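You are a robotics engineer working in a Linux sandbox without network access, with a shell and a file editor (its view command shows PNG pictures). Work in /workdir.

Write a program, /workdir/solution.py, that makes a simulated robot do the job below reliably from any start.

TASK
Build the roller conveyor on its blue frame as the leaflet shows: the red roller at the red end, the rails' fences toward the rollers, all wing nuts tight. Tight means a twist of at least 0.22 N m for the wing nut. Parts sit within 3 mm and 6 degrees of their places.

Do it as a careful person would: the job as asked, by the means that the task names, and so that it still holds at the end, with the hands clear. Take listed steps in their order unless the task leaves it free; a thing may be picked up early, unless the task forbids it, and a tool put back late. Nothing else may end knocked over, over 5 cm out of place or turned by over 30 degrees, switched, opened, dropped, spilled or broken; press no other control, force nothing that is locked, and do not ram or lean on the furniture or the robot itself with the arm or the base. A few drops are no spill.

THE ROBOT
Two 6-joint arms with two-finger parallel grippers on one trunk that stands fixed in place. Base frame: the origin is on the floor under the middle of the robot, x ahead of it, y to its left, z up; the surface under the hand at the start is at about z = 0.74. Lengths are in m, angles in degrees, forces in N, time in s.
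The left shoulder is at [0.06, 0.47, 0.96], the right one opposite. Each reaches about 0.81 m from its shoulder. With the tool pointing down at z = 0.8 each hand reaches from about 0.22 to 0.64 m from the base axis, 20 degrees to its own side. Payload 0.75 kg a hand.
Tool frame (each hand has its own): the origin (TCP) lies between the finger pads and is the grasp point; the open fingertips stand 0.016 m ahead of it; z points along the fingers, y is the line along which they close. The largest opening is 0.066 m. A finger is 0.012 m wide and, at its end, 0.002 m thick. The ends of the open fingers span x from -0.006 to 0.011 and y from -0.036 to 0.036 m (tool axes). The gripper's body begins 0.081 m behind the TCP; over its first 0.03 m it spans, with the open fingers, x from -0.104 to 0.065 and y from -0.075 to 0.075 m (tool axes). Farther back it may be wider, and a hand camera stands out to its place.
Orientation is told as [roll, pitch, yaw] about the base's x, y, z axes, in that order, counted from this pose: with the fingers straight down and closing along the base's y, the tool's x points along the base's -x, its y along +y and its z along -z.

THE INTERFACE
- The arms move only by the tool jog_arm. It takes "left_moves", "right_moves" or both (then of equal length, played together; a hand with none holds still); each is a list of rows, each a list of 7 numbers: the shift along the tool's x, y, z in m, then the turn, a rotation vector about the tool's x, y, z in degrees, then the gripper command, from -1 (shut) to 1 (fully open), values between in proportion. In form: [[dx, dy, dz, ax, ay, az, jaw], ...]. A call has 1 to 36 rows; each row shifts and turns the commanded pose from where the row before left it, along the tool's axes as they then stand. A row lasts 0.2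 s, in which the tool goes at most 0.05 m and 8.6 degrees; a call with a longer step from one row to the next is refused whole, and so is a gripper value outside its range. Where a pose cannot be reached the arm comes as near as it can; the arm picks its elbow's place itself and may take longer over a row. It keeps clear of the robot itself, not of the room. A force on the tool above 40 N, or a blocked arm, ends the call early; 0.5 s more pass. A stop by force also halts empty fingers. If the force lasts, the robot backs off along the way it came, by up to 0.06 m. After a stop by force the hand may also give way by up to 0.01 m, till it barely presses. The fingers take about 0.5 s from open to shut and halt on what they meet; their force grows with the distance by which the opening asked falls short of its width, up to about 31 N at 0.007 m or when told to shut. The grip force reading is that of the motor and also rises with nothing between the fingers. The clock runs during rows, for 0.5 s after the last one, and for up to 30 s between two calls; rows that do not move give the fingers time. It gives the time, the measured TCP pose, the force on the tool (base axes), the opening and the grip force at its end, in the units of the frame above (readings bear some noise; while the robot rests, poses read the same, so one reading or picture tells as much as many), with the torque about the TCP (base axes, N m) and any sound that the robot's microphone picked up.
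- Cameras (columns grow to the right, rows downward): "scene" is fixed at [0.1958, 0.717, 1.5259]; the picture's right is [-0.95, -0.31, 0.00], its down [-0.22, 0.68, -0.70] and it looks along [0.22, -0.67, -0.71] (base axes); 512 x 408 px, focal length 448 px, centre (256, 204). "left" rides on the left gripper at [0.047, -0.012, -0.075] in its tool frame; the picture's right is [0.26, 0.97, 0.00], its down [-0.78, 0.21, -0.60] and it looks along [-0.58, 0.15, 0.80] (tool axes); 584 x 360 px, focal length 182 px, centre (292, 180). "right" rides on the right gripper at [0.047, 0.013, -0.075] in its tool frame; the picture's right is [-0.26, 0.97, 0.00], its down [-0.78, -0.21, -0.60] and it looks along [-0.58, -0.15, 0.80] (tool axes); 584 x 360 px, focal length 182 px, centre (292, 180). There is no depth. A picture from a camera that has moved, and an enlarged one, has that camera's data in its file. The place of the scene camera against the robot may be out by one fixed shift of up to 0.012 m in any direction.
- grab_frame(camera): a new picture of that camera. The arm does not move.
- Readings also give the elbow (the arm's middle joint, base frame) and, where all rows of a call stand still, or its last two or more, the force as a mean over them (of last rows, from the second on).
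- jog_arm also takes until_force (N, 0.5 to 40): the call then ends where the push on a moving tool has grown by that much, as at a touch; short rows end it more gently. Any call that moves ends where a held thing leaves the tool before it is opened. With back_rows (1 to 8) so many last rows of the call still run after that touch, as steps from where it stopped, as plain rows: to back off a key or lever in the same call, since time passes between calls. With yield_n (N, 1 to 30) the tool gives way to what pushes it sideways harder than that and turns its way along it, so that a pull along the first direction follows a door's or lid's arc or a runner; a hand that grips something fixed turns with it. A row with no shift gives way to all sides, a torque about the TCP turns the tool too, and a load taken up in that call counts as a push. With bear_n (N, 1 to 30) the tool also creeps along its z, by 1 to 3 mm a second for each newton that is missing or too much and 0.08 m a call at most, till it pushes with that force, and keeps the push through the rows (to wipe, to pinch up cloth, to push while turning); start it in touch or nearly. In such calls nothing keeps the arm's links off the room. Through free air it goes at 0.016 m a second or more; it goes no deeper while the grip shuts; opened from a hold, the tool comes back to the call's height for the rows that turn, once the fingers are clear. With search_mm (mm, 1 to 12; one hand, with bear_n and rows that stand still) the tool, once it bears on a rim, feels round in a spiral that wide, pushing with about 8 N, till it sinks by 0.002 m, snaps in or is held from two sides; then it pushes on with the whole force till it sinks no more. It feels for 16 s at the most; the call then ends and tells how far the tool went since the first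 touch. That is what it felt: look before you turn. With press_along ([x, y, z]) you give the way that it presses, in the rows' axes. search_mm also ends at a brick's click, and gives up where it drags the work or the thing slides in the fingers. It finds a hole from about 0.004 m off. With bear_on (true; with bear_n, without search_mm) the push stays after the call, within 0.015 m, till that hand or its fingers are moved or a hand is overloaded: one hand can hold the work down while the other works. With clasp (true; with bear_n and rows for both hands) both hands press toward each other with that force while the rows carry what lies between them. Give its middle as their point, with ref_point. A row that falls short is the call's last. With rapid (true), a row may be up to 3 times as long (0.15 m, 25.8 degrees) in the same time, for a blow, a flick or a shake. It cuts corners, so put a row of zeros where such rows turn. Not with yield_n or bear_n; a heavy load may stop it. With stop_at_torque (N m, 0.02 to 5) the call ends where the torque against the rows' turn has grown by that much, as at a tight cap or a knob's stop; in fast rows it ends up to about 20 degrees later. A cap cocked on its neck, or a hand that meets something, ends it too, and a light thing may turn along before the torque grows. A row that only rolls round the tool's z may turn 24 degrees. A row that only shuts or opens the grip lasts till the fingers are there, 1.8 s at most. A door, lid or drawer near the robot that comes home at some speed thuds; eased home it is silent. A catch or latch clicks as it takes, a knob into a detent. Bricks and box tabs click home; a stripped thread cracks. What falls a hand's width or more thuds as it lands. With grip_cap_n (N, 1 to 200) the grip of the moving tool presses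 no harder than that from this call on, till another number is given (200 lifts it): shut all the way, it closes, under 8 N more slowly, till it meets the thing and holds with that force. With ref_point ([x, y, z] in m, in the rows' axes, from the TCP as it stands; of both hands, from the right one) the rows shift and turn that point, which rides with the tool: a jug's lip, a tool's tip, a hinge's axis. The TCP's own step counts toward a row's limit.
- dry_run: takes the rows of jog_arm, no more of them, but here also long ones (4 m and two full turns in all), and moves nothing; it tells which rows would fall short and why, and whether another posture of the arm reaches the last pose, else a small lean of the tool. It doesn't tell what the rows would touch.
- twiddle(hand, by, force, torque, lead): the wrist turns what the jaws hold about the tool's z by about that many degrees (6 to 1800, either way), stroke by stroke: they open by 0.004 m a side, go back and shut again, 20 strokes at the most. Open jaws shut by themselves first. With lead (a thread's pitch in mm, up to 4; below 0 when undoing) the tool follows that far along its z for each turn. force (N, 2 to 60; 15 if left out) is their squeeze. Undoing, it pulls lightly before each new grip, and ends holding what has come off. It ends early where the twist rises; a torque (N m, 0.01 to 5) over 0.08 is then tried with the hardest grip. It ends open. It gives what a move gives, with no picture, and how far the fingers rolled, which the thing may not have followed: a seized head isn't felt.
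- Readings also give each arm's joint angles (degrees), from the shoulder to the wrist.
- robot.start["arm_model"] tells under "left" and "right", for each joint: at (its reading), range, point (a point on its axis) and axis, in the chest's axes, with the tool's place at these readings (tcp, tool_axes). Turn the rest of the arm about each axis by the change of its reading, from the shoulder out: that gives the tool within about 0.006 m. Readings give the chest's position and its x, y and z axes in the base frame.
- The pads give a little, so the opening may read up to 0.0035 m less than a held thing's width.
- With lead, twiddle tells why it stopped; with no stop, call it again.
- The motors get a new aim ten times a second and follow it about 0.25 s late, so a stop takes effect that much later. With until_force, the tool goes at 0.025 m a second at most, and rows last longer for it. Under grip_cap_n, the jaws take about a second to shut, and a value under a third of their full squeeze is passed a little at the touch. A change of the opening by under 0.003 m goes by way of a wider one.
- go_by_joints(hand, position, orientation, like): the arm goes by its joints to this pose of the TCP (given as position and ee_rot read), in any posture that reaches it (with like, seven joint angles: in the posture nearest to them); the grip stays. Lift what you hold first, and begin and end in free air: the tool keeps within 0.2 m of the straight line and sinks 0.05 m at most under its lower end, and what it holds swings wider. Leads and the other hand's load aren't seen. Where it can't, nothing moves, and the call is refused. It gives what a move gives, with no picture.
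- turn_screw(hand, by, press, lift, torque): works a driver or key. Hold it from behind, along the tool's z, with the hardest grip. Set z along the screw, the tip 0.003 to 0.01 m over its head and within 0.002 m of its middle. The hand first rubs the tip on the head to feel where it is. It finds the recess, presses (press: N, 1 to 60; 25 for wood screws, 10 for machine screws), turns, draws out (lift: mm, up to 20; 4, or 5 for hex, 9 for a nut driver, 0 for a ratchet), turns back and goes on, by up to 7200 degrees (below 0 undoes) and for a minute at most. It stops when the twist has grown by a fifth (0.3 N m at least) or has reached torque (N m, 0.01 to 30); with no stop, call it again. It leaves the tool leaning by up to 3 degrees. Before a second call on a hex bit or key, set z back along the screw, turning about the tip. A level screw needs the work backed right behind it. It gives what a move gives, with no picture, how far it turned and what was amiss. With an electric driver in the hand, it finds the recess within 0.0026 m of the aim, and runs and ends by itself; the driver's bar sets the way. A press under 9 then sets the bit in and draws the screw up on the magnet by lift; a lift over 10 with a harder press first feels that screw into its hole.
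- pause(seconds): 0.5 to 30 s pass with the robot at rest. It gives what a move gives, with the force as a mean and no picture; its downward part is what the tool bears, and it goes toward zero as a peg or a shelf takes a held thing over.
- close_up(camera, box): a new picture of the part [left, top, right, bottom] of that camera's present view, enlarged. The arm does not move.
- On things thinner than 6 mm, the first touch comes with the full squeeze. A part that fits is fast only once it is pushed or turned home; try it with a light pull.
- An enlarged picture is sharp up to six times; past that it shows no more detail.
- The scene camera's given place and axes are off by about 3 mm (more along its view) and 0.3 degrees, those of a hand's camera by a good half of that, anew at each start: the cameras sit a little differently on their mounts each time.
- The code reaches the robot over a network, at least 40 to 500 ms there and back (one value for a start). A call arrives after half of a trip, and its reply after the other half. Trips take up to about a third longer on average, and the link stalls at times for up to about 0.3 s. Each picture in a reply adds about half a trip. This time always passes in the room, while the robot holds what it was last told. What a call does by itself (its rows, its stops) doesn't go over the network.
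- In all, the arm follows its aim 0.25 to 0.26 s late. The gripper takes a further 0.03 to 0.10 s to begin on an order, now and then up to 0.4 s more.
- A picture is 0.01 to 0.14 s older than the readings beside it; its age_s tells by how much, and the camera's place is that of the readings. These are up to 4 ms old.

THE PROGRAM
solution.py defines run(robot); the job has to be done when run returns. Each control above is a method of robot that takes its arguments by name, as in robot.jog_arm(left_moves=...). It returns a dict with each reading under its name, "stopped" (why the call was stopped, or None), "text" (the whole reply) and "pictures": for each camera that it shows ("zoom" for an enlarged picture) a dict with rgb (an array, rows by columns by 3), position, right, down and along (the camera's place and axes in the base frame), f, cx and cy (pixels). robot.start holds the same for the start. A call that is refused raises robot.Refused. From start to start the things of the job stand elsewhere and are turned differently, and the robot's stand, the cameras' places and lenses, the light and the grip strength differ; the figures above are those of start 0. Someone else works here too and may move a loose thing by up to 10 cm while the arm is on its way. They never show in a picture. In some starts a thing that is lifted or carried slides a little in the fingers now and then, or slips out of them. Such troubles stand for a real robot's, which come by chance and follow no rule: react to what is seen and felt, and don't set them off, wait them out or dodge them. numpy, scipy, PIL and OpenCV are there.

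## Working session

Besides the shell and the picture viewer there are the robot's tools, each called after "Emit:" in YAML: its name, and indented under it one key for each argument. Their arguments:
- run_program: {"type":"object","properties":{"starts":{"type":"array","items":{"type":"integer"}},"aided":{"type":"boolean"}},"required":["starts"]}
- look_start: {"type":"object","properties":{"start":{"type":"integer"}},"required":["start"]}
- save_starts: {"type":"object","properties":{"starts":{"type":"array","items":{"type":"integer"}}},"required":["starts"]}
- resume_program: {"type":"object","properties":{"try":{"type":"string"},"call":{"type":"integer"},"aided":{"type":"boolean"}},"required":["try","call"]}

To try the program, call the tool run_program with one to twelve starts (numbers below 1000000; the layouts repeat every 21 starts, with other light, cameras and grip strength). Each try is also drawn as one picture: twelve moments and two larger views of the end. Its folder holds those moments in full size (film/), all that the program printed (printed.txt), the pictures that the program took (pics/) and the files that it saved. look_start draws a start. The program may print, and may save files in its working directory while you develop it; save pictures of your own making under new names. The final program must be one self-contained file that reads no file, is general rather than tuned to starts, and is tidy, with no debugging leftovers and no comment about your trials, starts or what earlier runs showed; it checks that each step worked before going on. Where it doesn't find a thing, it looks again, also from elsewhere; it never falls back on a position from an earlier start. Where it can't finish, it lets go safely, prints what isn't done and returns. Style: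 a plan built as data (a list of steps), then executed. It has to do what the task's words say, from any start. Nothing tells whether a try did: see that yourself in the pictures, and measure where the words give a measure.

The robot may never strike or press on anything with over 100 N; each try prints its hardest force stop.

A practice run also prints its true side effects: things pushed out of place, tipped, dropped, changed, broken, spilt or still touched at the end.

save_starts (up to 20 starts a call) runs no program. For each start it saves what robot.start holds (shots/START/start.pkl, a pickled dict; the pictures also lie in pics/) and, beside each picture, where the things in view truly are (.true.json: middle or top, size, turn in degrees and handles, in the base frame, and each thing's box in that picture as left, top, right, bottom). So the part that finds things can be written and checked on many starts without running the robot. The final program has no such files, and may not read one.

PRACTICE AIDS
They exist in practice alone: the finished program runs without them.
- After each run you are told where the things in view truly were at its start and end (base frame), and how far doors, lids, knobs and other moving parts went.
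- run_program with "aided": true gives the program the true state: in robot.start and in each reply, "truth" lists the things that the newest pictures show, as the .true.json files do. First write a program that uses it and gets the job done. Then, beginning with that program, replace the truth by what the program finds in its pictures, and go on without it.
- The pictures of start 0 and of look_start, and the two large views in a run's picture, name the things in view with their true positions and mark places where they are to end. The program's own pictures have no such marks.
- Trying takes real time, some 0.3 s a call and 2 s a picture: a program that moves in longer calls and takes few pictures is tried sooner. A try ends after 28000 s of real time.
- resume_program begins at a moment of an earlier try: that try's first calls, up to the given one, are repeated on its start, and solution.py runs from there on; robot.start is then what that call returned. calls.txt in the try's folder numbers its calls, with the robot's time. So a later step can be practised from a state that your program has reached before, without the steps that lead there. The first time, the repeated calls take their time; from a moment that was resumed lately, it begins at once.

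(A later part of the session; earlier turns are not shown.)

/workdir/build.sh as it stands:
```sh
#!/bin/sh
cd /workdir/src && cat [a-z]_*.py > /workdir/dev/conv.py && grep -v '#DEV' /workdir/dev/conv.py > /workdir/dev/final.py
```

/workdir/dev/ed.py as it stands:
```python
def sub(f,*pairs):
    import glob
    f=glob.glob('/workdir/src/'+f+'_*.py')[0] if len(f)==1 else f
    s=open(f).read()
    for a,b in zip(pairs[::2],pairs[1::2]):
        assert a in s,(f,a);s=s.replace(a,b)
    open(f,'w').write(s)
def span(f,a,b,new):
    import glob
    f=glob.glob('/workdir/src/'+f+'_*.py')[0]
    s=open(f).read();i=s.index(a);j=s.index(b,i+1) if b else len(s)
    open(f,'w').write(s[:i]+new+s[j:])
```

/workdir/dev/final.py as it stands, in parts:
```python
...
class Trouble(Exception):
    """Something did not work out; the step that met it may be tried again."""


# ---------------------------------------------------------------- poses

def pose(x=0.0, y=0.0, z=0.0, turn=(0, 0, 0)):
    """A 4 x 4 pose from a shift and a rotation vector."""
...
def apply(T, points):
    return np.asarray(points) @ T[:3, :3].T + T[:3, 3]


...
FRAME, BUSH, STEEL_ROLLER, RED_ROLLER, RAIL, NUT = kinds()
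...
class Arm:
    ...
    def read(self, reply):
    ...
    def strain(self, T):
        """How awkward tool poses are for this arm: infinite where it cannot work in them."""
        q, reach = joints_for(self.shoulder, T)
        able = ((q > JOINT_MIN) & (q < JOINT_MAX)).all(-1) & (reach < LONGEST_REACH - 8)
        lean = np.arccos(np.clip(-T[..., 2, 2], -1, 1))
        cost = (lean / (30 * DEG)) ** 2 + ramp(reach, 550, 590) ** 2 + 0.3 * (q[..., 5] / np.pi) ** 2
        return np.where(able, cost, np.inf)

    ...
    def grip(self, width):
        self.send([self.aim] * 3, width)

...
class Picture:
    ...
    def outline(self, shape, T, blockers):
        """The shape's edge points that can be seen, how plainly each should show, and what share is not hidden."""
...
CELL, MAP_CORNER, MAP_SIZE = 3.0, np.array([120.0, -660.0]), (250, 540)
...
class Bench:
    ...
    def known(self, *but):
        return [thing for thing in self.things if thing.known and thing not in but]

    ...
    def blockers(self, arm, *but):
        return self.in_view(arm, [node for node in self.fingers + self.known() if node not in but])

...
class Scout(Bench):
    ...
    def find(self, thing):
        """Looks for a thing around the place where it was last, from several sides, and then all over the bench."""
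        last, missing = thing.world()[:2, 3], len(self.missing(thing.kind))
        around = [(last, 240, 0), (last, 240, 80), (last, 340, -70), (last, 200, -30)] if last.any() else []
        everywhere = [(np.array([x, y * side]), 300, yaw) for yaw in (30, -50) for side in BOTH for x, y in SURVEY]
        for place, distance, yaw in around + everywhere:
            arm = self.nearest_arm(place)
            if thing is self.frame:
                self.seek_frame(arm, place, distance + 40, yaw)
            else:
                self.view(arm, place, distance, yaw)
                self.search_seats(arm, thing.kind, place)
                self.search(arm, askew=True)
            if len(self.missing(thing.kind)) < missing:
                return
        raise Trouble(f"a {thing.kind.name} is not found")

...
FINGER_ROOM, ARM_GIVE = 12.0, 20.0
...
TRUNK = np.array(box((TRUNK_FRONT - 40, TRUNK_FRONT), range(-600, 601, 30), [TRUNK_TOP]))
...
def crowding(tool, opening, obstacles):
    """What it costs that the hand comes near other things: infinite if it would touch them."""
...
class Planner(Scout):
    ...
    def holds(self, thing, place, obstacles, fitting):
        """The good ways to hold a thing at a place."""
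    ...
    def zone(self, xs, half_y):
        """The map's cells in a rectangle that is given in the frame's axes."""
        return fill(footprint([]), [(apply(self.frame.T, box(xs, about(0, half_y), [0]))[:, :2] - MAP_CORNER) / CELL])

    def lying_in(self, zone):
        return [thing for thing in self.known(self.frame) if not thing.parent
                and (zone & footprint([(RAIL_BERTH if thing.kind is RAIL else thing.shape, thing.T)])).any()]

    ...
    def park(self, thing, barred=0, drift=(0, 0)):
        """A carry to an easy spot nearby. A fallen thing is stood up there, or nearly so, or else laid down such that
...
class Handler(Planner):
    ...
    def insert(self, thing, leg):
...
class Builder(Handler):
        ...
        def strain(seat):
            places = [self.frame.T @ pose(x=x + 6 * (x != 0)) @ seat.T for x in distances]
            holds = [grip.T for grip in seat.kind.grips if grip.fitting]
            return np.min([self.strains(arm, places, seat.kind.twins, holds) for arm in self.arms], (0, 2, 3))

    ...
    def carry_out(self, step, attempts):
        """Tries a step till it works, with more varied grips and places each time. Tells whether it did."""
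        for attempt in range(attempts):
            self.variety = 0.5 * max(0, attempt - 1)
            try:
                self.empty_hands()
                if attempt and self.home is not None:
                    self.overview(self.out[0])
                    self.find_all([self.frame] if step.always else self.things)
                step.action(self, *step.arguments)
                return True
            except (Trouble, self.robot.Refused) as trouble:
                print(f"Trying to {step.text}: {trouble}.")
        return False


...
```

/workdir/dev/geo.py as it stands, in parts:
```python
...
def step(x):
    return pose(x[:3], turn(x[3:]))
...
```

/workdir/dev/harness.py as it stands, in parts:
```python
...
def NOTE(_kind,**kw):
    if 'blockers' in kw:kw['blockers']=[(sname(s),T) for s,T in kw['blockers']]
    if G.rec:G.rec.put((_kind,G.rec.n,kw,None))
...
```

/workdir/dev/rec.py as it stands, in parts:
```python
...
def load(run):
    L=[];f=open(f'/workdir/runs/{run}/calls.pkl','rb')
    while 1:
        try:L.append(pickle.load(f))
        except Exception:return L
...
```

```bash
cd /workdir && export OMP_NUM_THREADS=1 OPENBLAS_NUM_THREADS=1 && cat > /tmp/e.py <<'E'
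import sys;sys.path.insert(0,'/workdir/dev')
from ed import *
sub('a','''    """Something did not work out; the step that met it may be tried again."""
''','''    """Something did not work out; the step that met it may be tried again."""


class NotFound(Trouble):
    """A search of the whole bench has not turned a thing up."""
''')
sub('g','''raise Trouble(f"a {thing.kind.name} is not found")''','''raise NotFound(f"a {thing.kind.name} is not found")''')
sub('j','''        for attempt in range(attempts):
            self.variety''','''        vain_searches = 0
        for attempt in range(attempts):
            self.variety''')
sub('j','''            except (Trouble, self.robot.Refused) as trouble:
                print(f"Trying to {step.text}: {trouble}.")
                LOG(0, 'TROUBLE', trouble)  #DEV
''','''            except (Trouble, self.robot.Refused, ArithmeticError, ValueError) as trouble:
                print(f"Trying to {step.text}: {trouble}.")
                LOG(0, 'TROUBLE', trouble)  #DEV
                vain_searches += isinstance(trouble, NotFound)
                if vain_searches == 2:
                    break
''')
E
python /tmp/e.py && ./build.sh && python -m pyflakes dev/final.py 2>&1 | head; python -c "
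import ast,sys
s=open('/workdir/dev/final.py').read();ast.parse(s)
print(len(s.split('\n')),max(map(len,s.split('\n'))),[w for w in ('LOG','NOTE(','SEEN','SAVE','open(','DEV') if w in s])"; awk 'length>135{print FILENAME":"FNR": "length}' dev/final.py; cat /tmp/dryA.txt /tmp/dryB.txt | cut -c1-300
```

```text
python3.13: No module named pyflakes
1840 151 []
dev/final.py:909: 141
dev/final.py:912: 151
dev/final.py:1276: 137
dev/final.py:1305: 142
dev/final.py:1359: 137
dev/final.py:1367: 147
dev/final.py:1371: 142
dev/final.py:1688: 143
0 15s  raL0* raL0* <-64 c0.0/0 c0.1/0> buR0 buR20 buR10 buR20* buL20 buR25 buR20* buL10 buR10* buL10 buR10* buL10 nuR5* nuL5* nuR5* nuL5* roL0/10 roL0 roL0 roL15/18 raL15 raL0 nuL0 nuL0 <-80 c0.4/0 c0.4/0> nuR0 nuR0 <129 c0.7/10 c0.3/0> ctr[0.5, 0.5, 0.1, 0.0]
1 18s  raL0* <-72 c0.1/0 c0.1/0> buR0 buR20 buR15 buR20* buL20 buR25 buR20* buL15 buR0* buL20 buR30!* buL5 nuR15* nuL10* nuR15* nuL10* roL5/7 roL0 roL0 roL15/18 raL15 raL0 nuL0 nuL0 <-96 c0.5/5 c0.4/0> nuR0 nuR0 <153 c1.0/20 c0.3/0> ctr[0.8, 0.4, 0.1, 0.0]
10 10s  raL5* raR0* <-120 c0.0/0 c0.0/0> buR0 buR0 buR0 buR5 buR0 buR15 buR10 buR30!* buL5 nuR10* nuL5* nuR15* nuL0* roL5/11* roR7/5* roL10/18 roL0/10 roL0 roR0 raR10 raL5 nuL0 nuL0 nuR0 nuR0 <105 c0.3/0 c0.5/5> ctr[0.0, 0.3, 1.1, 0.2]
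11 22s  raL5* raL5* <-120 c0.0/0 c0.0/0> buR0 buR10 buR5 buR20 buR15 buL45* buL5 buR20* buL0 buR20* buL0 nuR5* nuL0* nuR5* nuL0* roL0/5 roL0 roL0 roL10/14 raL5 raL5 nuL0 nuL0 nuR0 nuR0 <105 c0.6/10 c0.3/0> ctr[0.4, 0.6, 0.1, 0.0]
```

```bash
cd /workdir && export OMP_NUM_THREADS=1 OPENBLAS_NUM_THREADS=1 && cat > /tmp/oor.py <<'E'
import sys;sys.path.insert(0,'/workdir/dev')
from rec import *
for d in sorted(glob.glob('/workdir/runs/02[4-6]_*')):
    r=os.path.basename(d)
    o=[e[1] for e in load(r) if e[3] and 'out of reach' in str(e[3].get('text',''))]
    if o:print(r,o)
E
python /tmp/oor.py; ls runs/025_start71 | grep -v state; ls runs/026_start71 | head -20; cat tr.sh
```

```text
024_start23 [434, 435]
025_start71 [1102, 1104, 1105, 1106, 1107, 1108, 1109, 1110, 1111, 1113, 1114, 1115, 1116, 1117, 1118, 1119, 1120, 1121, 1122, 1123, 1124, 1125, 1126, 1127, 1128]
calls.pkl
calls.txt
film
film.png
log.txt
pics
printed.txt
solution.py
calls.pkl
calls.txt
film
film.png
log.txt
pics
printed.txt
probe.pkl
solution.py
#!/bin/sh
# tr.sh RUN [regex] : context of each trouble
./lg.sh $1 0 99999 "see|identify|gripped|stroke" | grep -E -B${B:-3} -A${A:-4} "TROUBLE.*${2:-not where}" | grep -v -E "STEP|see frame" | cut -c1-125
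```

```bash
cd /workdir && awk 'length>125{print FILENAME":"FNR": "$0}' src/*.py | grep -v '#DEV' | cut -c5-
```

```text
a_geometry.py:198:     return Shape([[(end * z, x, y) for rim in rims for x, y, z in ring(*rim) for end in BOTH] for rims in (tube, discs, axle)], 3)
d_arm.py:190:         return bool(self.send(list(np.linspace(self.aim, self.aim + np.eye(6)[5] * angle, count + 1)[1:]), self.jaw, **options))
f_bench.py:24:                 [(apply(T, solid)[:, :2] - MAP_CORNER) / CELL for shape, T in bodies for solid in shape.solids], grown / CELL)
f_bench.py:34:         scores.append(cv2.filter2D(colour, -1, core / core.sum()) * cv2.filter2D(wood, -1, (far - near) / (far - near).sum()))
f_bench.py:119:         shape, parts = node.shape, tuple(thing for thing in self.known() if thing.parent is node and thing.shape in (BUSH.shape, RAIL.shape))
f_bench.py:122:                 self.assembly = {parts: Shape(shape.solids + [apply(part.T, solid) for part in parts for solid in part.shape.solids], 4, rounding=0.3)}
f_bench.py:237:             colour, ground, visible = (self.overhead(arm, picture, image, height) for image in (unexplained, ground, open_view))
f_bench.py:242:                 share = arm.whole_view.outline(first.shape, inv(arm.camera.world()) @ T @ first.rests[0], self.blockers(arm))[2]
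g_moves.py:155:         rollers = [apply(thing.T, box(about(0, 58), about(0, 40), [0])) for thing in self.known() if thing.shape is RED_ROLLER.shape]
h_plan.py:67:                     costs[t] + crowding(place @ twins[t] @ grip.T, grip.span + FINGER_ROOM, obstacles), arm, grip, twins[t] @ grip.T)))
h_plan.py:72:         """The best carry to one of the goals, each with an extra cost; taking it on from there by one of the onward holds counts too."""
h_plan.py:101:             cost = sum(crowding(tool, grip.span + FINGER_ROOM, obstacles) for tool in tools) + arm.strain(np.array([tools[0], pulling])).sum()
h_plan.py:155:         return self.lying_in(self.zone((min(reach, 0) - FRAME_HALF_X, max(reach, 0) + FRAME_HALF_X), FRAME_HALF_Y + 6 * (distance != 0)))
h_plan.py:160:         too_near = distance < 0 and self.frame.T[0, 3] + low < max(MAP_POINTS[self.table > 0][:, 0].min() + 5, TRUNK_FRONT + 56)
h_plan.py:163:         starts = {thing: thing.T for thing in sorted(self.in_the_way(distance), key=lambda thing: (thing.kind is RAIL, -thing.T[0, 3] * distance))}
h_plan.py:167:                 leg = self.park(thing, self.zone((low - 6, high + 6), FRAME_HALF_Y + 6), (thing.kind is RAIL) * np.array([-0.1, aside / 150]))
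j_job.py:37:                 return min([8] + [leg.cost for leg in self.holds(thing, thing.T, np.vstack([TRUNK, self.leaflet, *around]), False)])
j_job.py:38:             body = np.vstack([apply(part.world(), part.shape.outposts) for part in self.known() if self.frame in (part, part.parent)])
j_job.py:40:             return [0 if thing in self.in_the_way(x) else ease(body + self.frame.T[:3, 0] * (x + nearer * (x != 0))) - free for x in distances]
j_job.py:61:             inside = [thing for thing in self.lying_in(self.zone(about(0, FRAME_HALF_X), FRAME_HALF_Y)) if thing.kind is seat.kind]
```

```bash
cd /workdir && cp dev/final.py /tmp/before.py && cat > /tmp/e.py <<'E'
import sys;sys.path.insert(0,'/workdir/dev')
from ed import *
def wrap(f,line_part,*cuts):
    import glob
    p=glob.glob(f'/workdir/src/{f}_*.py')[0];L=open(p).read().split('\n')
    k,=[i for i,l in enumerate(L) if line_part in l]
    for at,indent in cuts:
        assert L[k].count(' '+at)==1,(L[k],at)
        L[k]=L[k].replace(' '+at,'\n'+' '*indent+at)
    open(p,'w').write('\n'.join(L));print(L[k])
wrap('a','for rims in (tube, discs',('for rims in',18))
wrap('d','np.eye(6)[5] * angle',('self.jaw, **options',30))
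wrap('f','for shape, T in bodies for solid in shape.solids], grown',('grown / CELL',16))
wrap('f','scores.append(cv2.filter2D',('* cv2.filter2D(wood',22))
wrap('f','shape, parts = node.shape',('if thing.parent is node',41))
wrap('f','self.assembly = {parts',('for solid in part',62))
wrap('f','colour, ground, visible =',('for image in',39))
wrap('f','share = arm.whole_view.outline(first',('self.blockers(arm)',47))
wrap('g','rollers = [apply(thing.T',('for thing in self.known()',19))
wrap('h','costs[t] + crowding',('arm, grip, twins[t]',20))
wrap('h','cost = sum(crowding(tool',('pulling])).sum()',0)) if 0 else None
wrap('h','return self.lying_in(self.zone((min(reach',('FRAME_HALF_Y + 6',39))
wrap('h','too_near = distance',('TRUNK_FRONT + 56',67))
wrap('h','starts = {thing: thing.T',('key=lambda',53))
wrap('h','leg = self.park(thing, self.zone',('(thing.kind is RAIL)',32))
wrap('j','body = np.vstack',('for part in self.known()',30))
wrap('j','return [0 if thing in self.in_the_way',('else ease',20))
wrap('j','inside = [thing for thing',('if thing.kind is seat.kind',22))
sub('h','''        """The best carry to one of the goals, each with an extra cost; taking it on from there by one of the onward holds counts too."""''',
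'''        """The best carry to one of the goals, each with an extra cost; taking it on from there by one of the onward
        holds counts too."""''')
sub('h','''            cost = sum(crowding(tool, grip.span + FINGER_ROOM, obstacles) for tool in tools) + arm.strain(np.array([tools[0], pulling])).sum()
''','''            cost = sum(crowding(tool, grip.span + FINGER_ROOM, obstacles) for tool in tools)
            cost += arm.strain(np.array([tools[0], pulling])).sum()
''')
sub('j','''                return min([8] + [leg.cost for leg in self.holds(thing, thing.T, np.vstack([TRUNK, self.leaflet, *around]), False)])
''','''                obstacles = np.vstack([TRUNK, self.leaflet, *around])
                return min([8] + [leg.cost for leg in self.holds(thing, thing.T, obstacles, False)])
''')
E
python /tmp/e.py; sleep 100; cat /tmp/dryA.txt /tmp/dryB.txt | cut -c1-300 | grep -c .; grep -E 'TROUBLE|Error' /tmp/dry?.txt; tail -4 src/a_geometry.py | cat -A | cut -c1-30; head -3 src/b_parts.py | cat -A | cut -c1-30
```

```text
    return Shape([[(end * z, x, y) for rim in rims for x, y, z in ring(*rim) for end in BOTH]
                  for rims in (tube, discs, axle)], 3)
        return bool(self.send(list(np.linspace(self.aim, self.aim + np.eye(6)[5] * angle, count + 1)[1:]),
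                              self.jaw, **options))
                [(apply(T, solid)[:, :2] - MAP_CORNER) / CELL for shape, T in bodies for solid in shape.solids],
                grown / CELL)
        scores.append(cv2.filter2D(colour, -1, core / core.sum())
                      * cv2.filter2D(wood, -1, (far - near) / (far - near).sum()))
        shape, parts = node.shape, tuple(thing for thing in self.known()
                                         if thing.parent is node and thing.shape in (BUSH.shape, RAIL.shape))
                self.assembly = {parts: Shape(shape.solids + [apply(part.T, solid) for part in parts
                                                              for solid in part.shape.solids], 4, rounding=0.3)}
            colour, ground, visible = (self.overhead(arm, picture, image, height)
                                       for image in (unexplained, ground, open_view))
                share = arm.whole_view.outline(first.shape, inv(arm.camera.world()) @ T @ first.rests[0],
                                               self.blockers(arm))[2]
        rollers = [apply(thing.T, box(about(0, 58), about(0, 40), [0]))
                   for thing in self.known() if thing.shape is RED_ROLLER.shape]
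                    costs[t] + crowding(place @ twins[t] @ grip.T, grip.span + FINGER_ROOM, obstacles),
                    arm, grip, twins[t] @ grip.T)))
        return self.lying_in(self.zone((min(reach, 0) - FRAME_HALF_X, max(reach, 0) + FRAME_HALF_X),
                                       FRAME_HALF_Y + 6 * (distance != 0)))
        too_near = distance < 0 and self.frame.T[0, 3] + low < max(MAP_POINTS[self.table > 0][:, 0].min() + 5,
                                                                   TRUNK_FRONT + 56)
        starts = {thing: thing.T for thing in sorted(self.in_the_way(distance),
                                                     key=lambda thing: (thing.kind is RAIL, -thing.T[0, 3] * distance))}
                leg = self.park(thing, self.zone((low - 6, high + 6), FRAME_HALF_Y + 6),
                                (thing.kind is RAIL) * np.array([-0.1, aside / 150]))
            body = np.vstack([apply(part.world(), part.shape.outposts)
                              for part in self.known() if self.frame in (part, part.parent)])
            return [0 if thing in self.in_the_way(x)
                    else ease(body + self.frame.T[:3, 0] * (x + nearer * (x != 0))) - free for x in distances]
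            inside = [thing for thing in self.lying_in(self.zone(about(0, FRAME_HALF_X), FRAME_HALF_Y))
                      if thing.kind is seat.kind]
14
FINGERS = [finger_shape(side) 
FINGERTIP = np.array([3.45, 0,
PALM = Shape([box((-104, 65), 
$
$
$
# ----------------------------
```

```bash
cd /workdir && export OMP_NUM_THREADS=1 OPENBLAS_NUM_THREADS=1; while pgrep -f dev/dry.py >/dev/null; do sleep 3; done; cat /tmp/dry?.txt | sed -E 's/ (bu|nu|ro|ra)[LR][0-9\/]+!?\*?//g' | cut -c1-200; cat > build.sh <<'E'
#!/bin/sh
cd /workdir/src && cat [a-z]_*.py | python -c "
import re,sys
print(re.sub(r'\n+(# -{20,})', r'\n\n\n\1', sys.stdin.read()), end='')" > /workdir/dev/conv.py && grep -v '#DEV' /workdir/dev/conv.py > /workdir/dev/final.py
E
./build.sh; python - <<'E'
import ast,difflib
a,b=(ast.unparse(ast.parse(open(f).read())).split('\n') for f in('/tmp/before.py','/workdir/dev/final.py'))
print('\n'.join(l[:170] for l in difflib.unified_diff(a,b,n=0,lineterm='') if l[0] in '+-'))
# undefined / unused names
import builtins,re
src=open('/workdir/dev/final.py').read();t=ast.parse(src)
stores={n.id for n in ast.walk(t) if isinstance(n,ast.Name) and isinstance(n.ctx,ast.Store)}|{n.name for n in ast.walk(t) if isinstance(n,(ast.FunctionDef,ast.ClassDef))}|{n.arg for n in ast.walk(t) if isinstance(n,ast.arg)}
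loads={n.id for n in ast.walk(t) if isinstance(n,ast.Name) and isinstance(n.ctx,ast.Load)};attrs={n.attr for n in ast.walk(t) if isinstance(n,ast.Attribute)}
print('undefined',loads-stores-set(dir(builtins)));print('unused',stores-loads-attrs)
for f in ast.walk(t):
    if isinstance(f,ast.FunctionDef):
        s={n.id for n in ast.walk(f) if isinstance(n,ast.Name) and isinstance(n.ctx,ast.Store)};l={n.id for n in ast.walk(f) if isinstance(n,ast.Name) and isinstance(n.ctx,ast.Load)}
        if s-l-{'_'}:print(f.name,s-l)
E
```

```text
0 15s  <-64 c0.0/0 c0.1/0> <-80 c0.4/0 c0.4/0> <129 c0.7/10 c0.3/0> ctr[0.5, 0.5, 0.1, 0.0]
1 18s  <-72 c0.1/0 c0.1/0> <-96 c0.5/5 c0.4/0> <153 c1.0/20 c0.3/0> ctr[0.8, 0.4, 0.1, 0.0]
2 19s  <-120 c0.0/0 c0.0/0> <-40 c0.4/0 c0.4/0> <145 c0.9/15 c0.3/0> ctr[0.7, 0.3, 0.0, 0.0]
3 20s  <-120 c0.0/0 c0.0/0> <-32 c0.4/0 c0.4/0> <137 c0.9/10 c0.3/0> ctr[0.7, 0.6, 0.1, 0.0]
4 16s  <-88 c0.2/5 c0.1/0> <-80 c0.5/5 c0.3/0> <153 c1.2/20 c0.3/0> ctr[1.1, 0.4, 0.1, 0.0]
5 27s  <-80 c0.0/0 c0.0/0> <-40 c0.4/0 c0.4/0> <105 c0.3/0 c0.5/5> ctr[0.1, 0.6, 1.3, 0.3]
6 27s  <-56 c0.0/0 c0.0/0> <-64 c0.4/0 c0.4/0> <105 c0.3/0 c0.4/5> ctr[0.0, 0.3, 0.9, 0.2]
7 19s  <-120 c0.0/0 c0.0/0> <105 c0.4/0 c0.4/0> ctr[0.0, 0.4, 0.7, 0.1]
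8 38s  <-136 c1.6/20 c0.3/0> <121 c1.7/25 c0.3/0> ctr[0.0, 0.0, 0.0, 0.0]
9 34s  <-48 c0.0/0 c0.0/0> <-72 c0.4/0 c0.4/0> <105 c0.3/0 c0.4/5> ctr[0.0, 0.3, 1.1, 0.2]
10 10s  <-120 c0.0/0 c0.0/0> <105 c0.3/0 c0.5/5> ctr[0.0, 0.3, 1.1, 0.2]
11 22s  <-120 c0.0/0 c0.0/0> <105 c0.6/10 c0.3/0> ctr[0.4, 0.6, 0.1, 0.0]
12 18s  <-120 c0.0/0 c0.1/5> <-48 c0.4/0 c0.4/0> <153 c0.4/5 c1.1/20> ctr[0.2, 1.1, 2.4, 0.6]
13 30s  <-64 c0.0/0 c0.0/0> <-72 c0.4/0 c0.4/0> <121 c0.3/0 c0.6/10> ctr[0.0, 0.3, 1.3, 0.3]
14 21s  <-120 c0.0/0 c0.0/0> <105 c0.4/0 c0.4/0> ctr[0.0, 0.3, 0.7, 0.1]
15 21s  <-120 c0.0/0 c0.0/0> <105 c0.3/0 c0.4/5> ctr[0.0, 0.6, 0.9, 0.2]
16 15s  <-48 c0.2/5 c0.1/0> <-120 c0.7/10 c0.3/0> <153 c1.2/20 c0.3/0> ctr[0.9, 0.2, 0.0, 0.0]
17 27s  <-72 c0.3/10 c0.1/0> <-96 c0.6/10 c0.3/0> <153 c1.4/20 c0.3/0> ctr[1.1, 0.2, 0.0, 0.0]
18 50s  <-120 c0.0/0 c0.0/0> <105 c0.9/15 c0.3/0> ctr[0.7, 0.3, 0.0, 0.0]
19 46s  <-120 c0.0/0 c0.0/0> <105 c0.7/10 c0.4/5> ctr[0.7, 2.5, 0.9, 0.2]
--- 
+++ 
-        """The best carry to one of the goals, each with an extra cost; taking it on from there by one of the onward holds counts too."""
+        """The best carry to one of the goals, each with an extra cost; taking it on from there by one of the onward
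+        holds counts too."""
-            cost = sum((crowding(tool, grip.span + FINGER_ROOM, obstacles) for tool in tools)) + arm.strain(np.array([tools[0], pulling])).sum()
+            cost = sum((crowding(tool, grip.span + FINGER_ROOM, obstacles) for tool in tools))
+            cost += arm.strain(np.array([tools[0], pulling])).sum()
-                return min([8] + [leg.cost for leg in self.holds(thing, thing.T, np.vstack([TRUNK, self.leaflet, *around]), False)])
+                obstacles = np.vstack([TRUNK, self.leaflet, *around])
+                return min([8] + [leg.cost for leg in self.holds(thing, thing.T, obstacles, False)])
undefined {'namedtuple', 'product', 'cv2', 'trouble', 'Rotation', 'ConvexHull', 'np'}
unused {'_', 'run'}
```

```bash
cd /workdir && cat > solution.py <<'E'
import os,sys
early='numpy' in sys.modules
sys.path.insert(0,'/workdir/dev')
import rec
def run(robot):
    import cv2
    print(early,{k:v for k,v in os.environ.items() if 'THREADS' in k},cv2.getNumThreads())
E
```

```text
(no output)
```

Emit:
run_program:
  starts: [0]
  aided: true

```text
start 0: the program ran to its end; ended at 0 s after 0 calls; force stops 0; side effects: none; picture: runs/029_start0/film.png
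truly, at the start (base frame, m): saddle bush middle [0.43, -0.294, 0.754], turned 36.0 degrees; saddle bush middle [0.534, -0.198, 0.754], turned 50.0 degrees; saddle bush middle [0.479, -0.209, 0.754], turned 124.0 degrees; saddle bush middle [0.305, -0.125, 0.754], turned -143.0 degrees; saddle bush middle [0.518, -0.123, 0.754], turned -145.0 degrees; saddle bush middle [0.577, -0.262, 0.754], turned 82.0 degrees; saddle bush middle [0.351, -0.254, 0.754], turned 166.0 degrees; saddle bush middle [0.588, -0.139, 0.754], turned -17.0 degrees; steel roller middle [0.365, 0.336, 0.775], turned 6.0 degrees; steel roller middle [0.58, 0.359, 0.775], turned 6.0 degrees; steel roller middle [0.509, 0.351, 0.775], turned 6.0 degrees; brake roller middle [0.437, 0.343, 0.775], turned 6.0 degrees; guide rail middle [0.391, 0.053, 0.755], turned -90.0 degrees; guide rail middle [0.333, 0.07, 0.755], turned -86.0 degrees; wing nut middle [0.417, -0.184, 0.75], turned -162.0 degrees; wing nut middle [0.499, -0.278, 0.75], turned 4.0 degrees
truly, at the end (base frame, m): saddle bush middle [0.43, -0.294, 0.754], turned 36.0 degrees; saddle bush middle [0.534, -0.198, 0.754], turned 50.0 degrees; saddle bush middle [0.479, -0.209, 0.754], turned 124.0 degrees; saddle bush middle [0.305, -0.125, 0.754], turned -143.0 degrees; saddle bush middle [0.518, -0.123, 0.754], turned -145.0 degrees; saddle bush middle [0.577, -0.262, 0.754], turned 82.0 degrees; saddle bush middle [0.351, -0.254, 0.754], turned 166.0 degrees; saddle bush middle [0.588, -0.139, 0.754], turned -17.0 degrees; steel roller middle [0.365, 0.336, 0.775], turned 6.0 degrees; steel roller middle [0.58, 0.359, 0.775], turned 6.0 degrees; steel roller middle [0.509, 0.351, 0.775], turned 6.0 degrees; brake roller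 middle [0.437, 0.343, 0.775], turned 6.0 degrees; guide rail middle [0.391, 0.053, 0.755], turned -90.0 degrees; guide rail middle [0.333, 0.07, 0.755], turned -86.0 degrees; wing nut middle [0.417, -0.184, 0.75], turned -162.0 degrees; wing nut middle [0.499, -0.278, 0.75], turned 4.0 degrees
True {'OPENBLAS_NUM_THREADS': '1', 'OMP_NUM_THREADS': '1'} 2
```

```bash
cd /workdir && cat > /tmp/e.py <<'E'
import sys;sys.path.insert(0,'/workdir/dev')
from ed import *
sub('j','''def run(robot):
''','''def run(robot):
    cv2.setNumThreads(1)
''')
E
python /tmp/e.py && ./build.sh && cp dev/final.py solution.py && cp dev/final.py snap/final_A.py && python -c "import solution" && tail -12 solution.py
rm -rf runs/028_*/pics __pycache__
```

```text
]
ATTEMPTS = 8


def run(robot):
    cv2.setNumThreads(1)
    builder, undone = Builder(robot), []
    for step in PLAN:
        possible = step.always or all(failed.always for failed in undone)
        if not (possible and builder.carry_out(step, ATTEMPTS)):
            undone.append(step)
    print("Not done: " + "; ".join(step.text for step in undone) + "." if undone else "The conveyor is built.")
```

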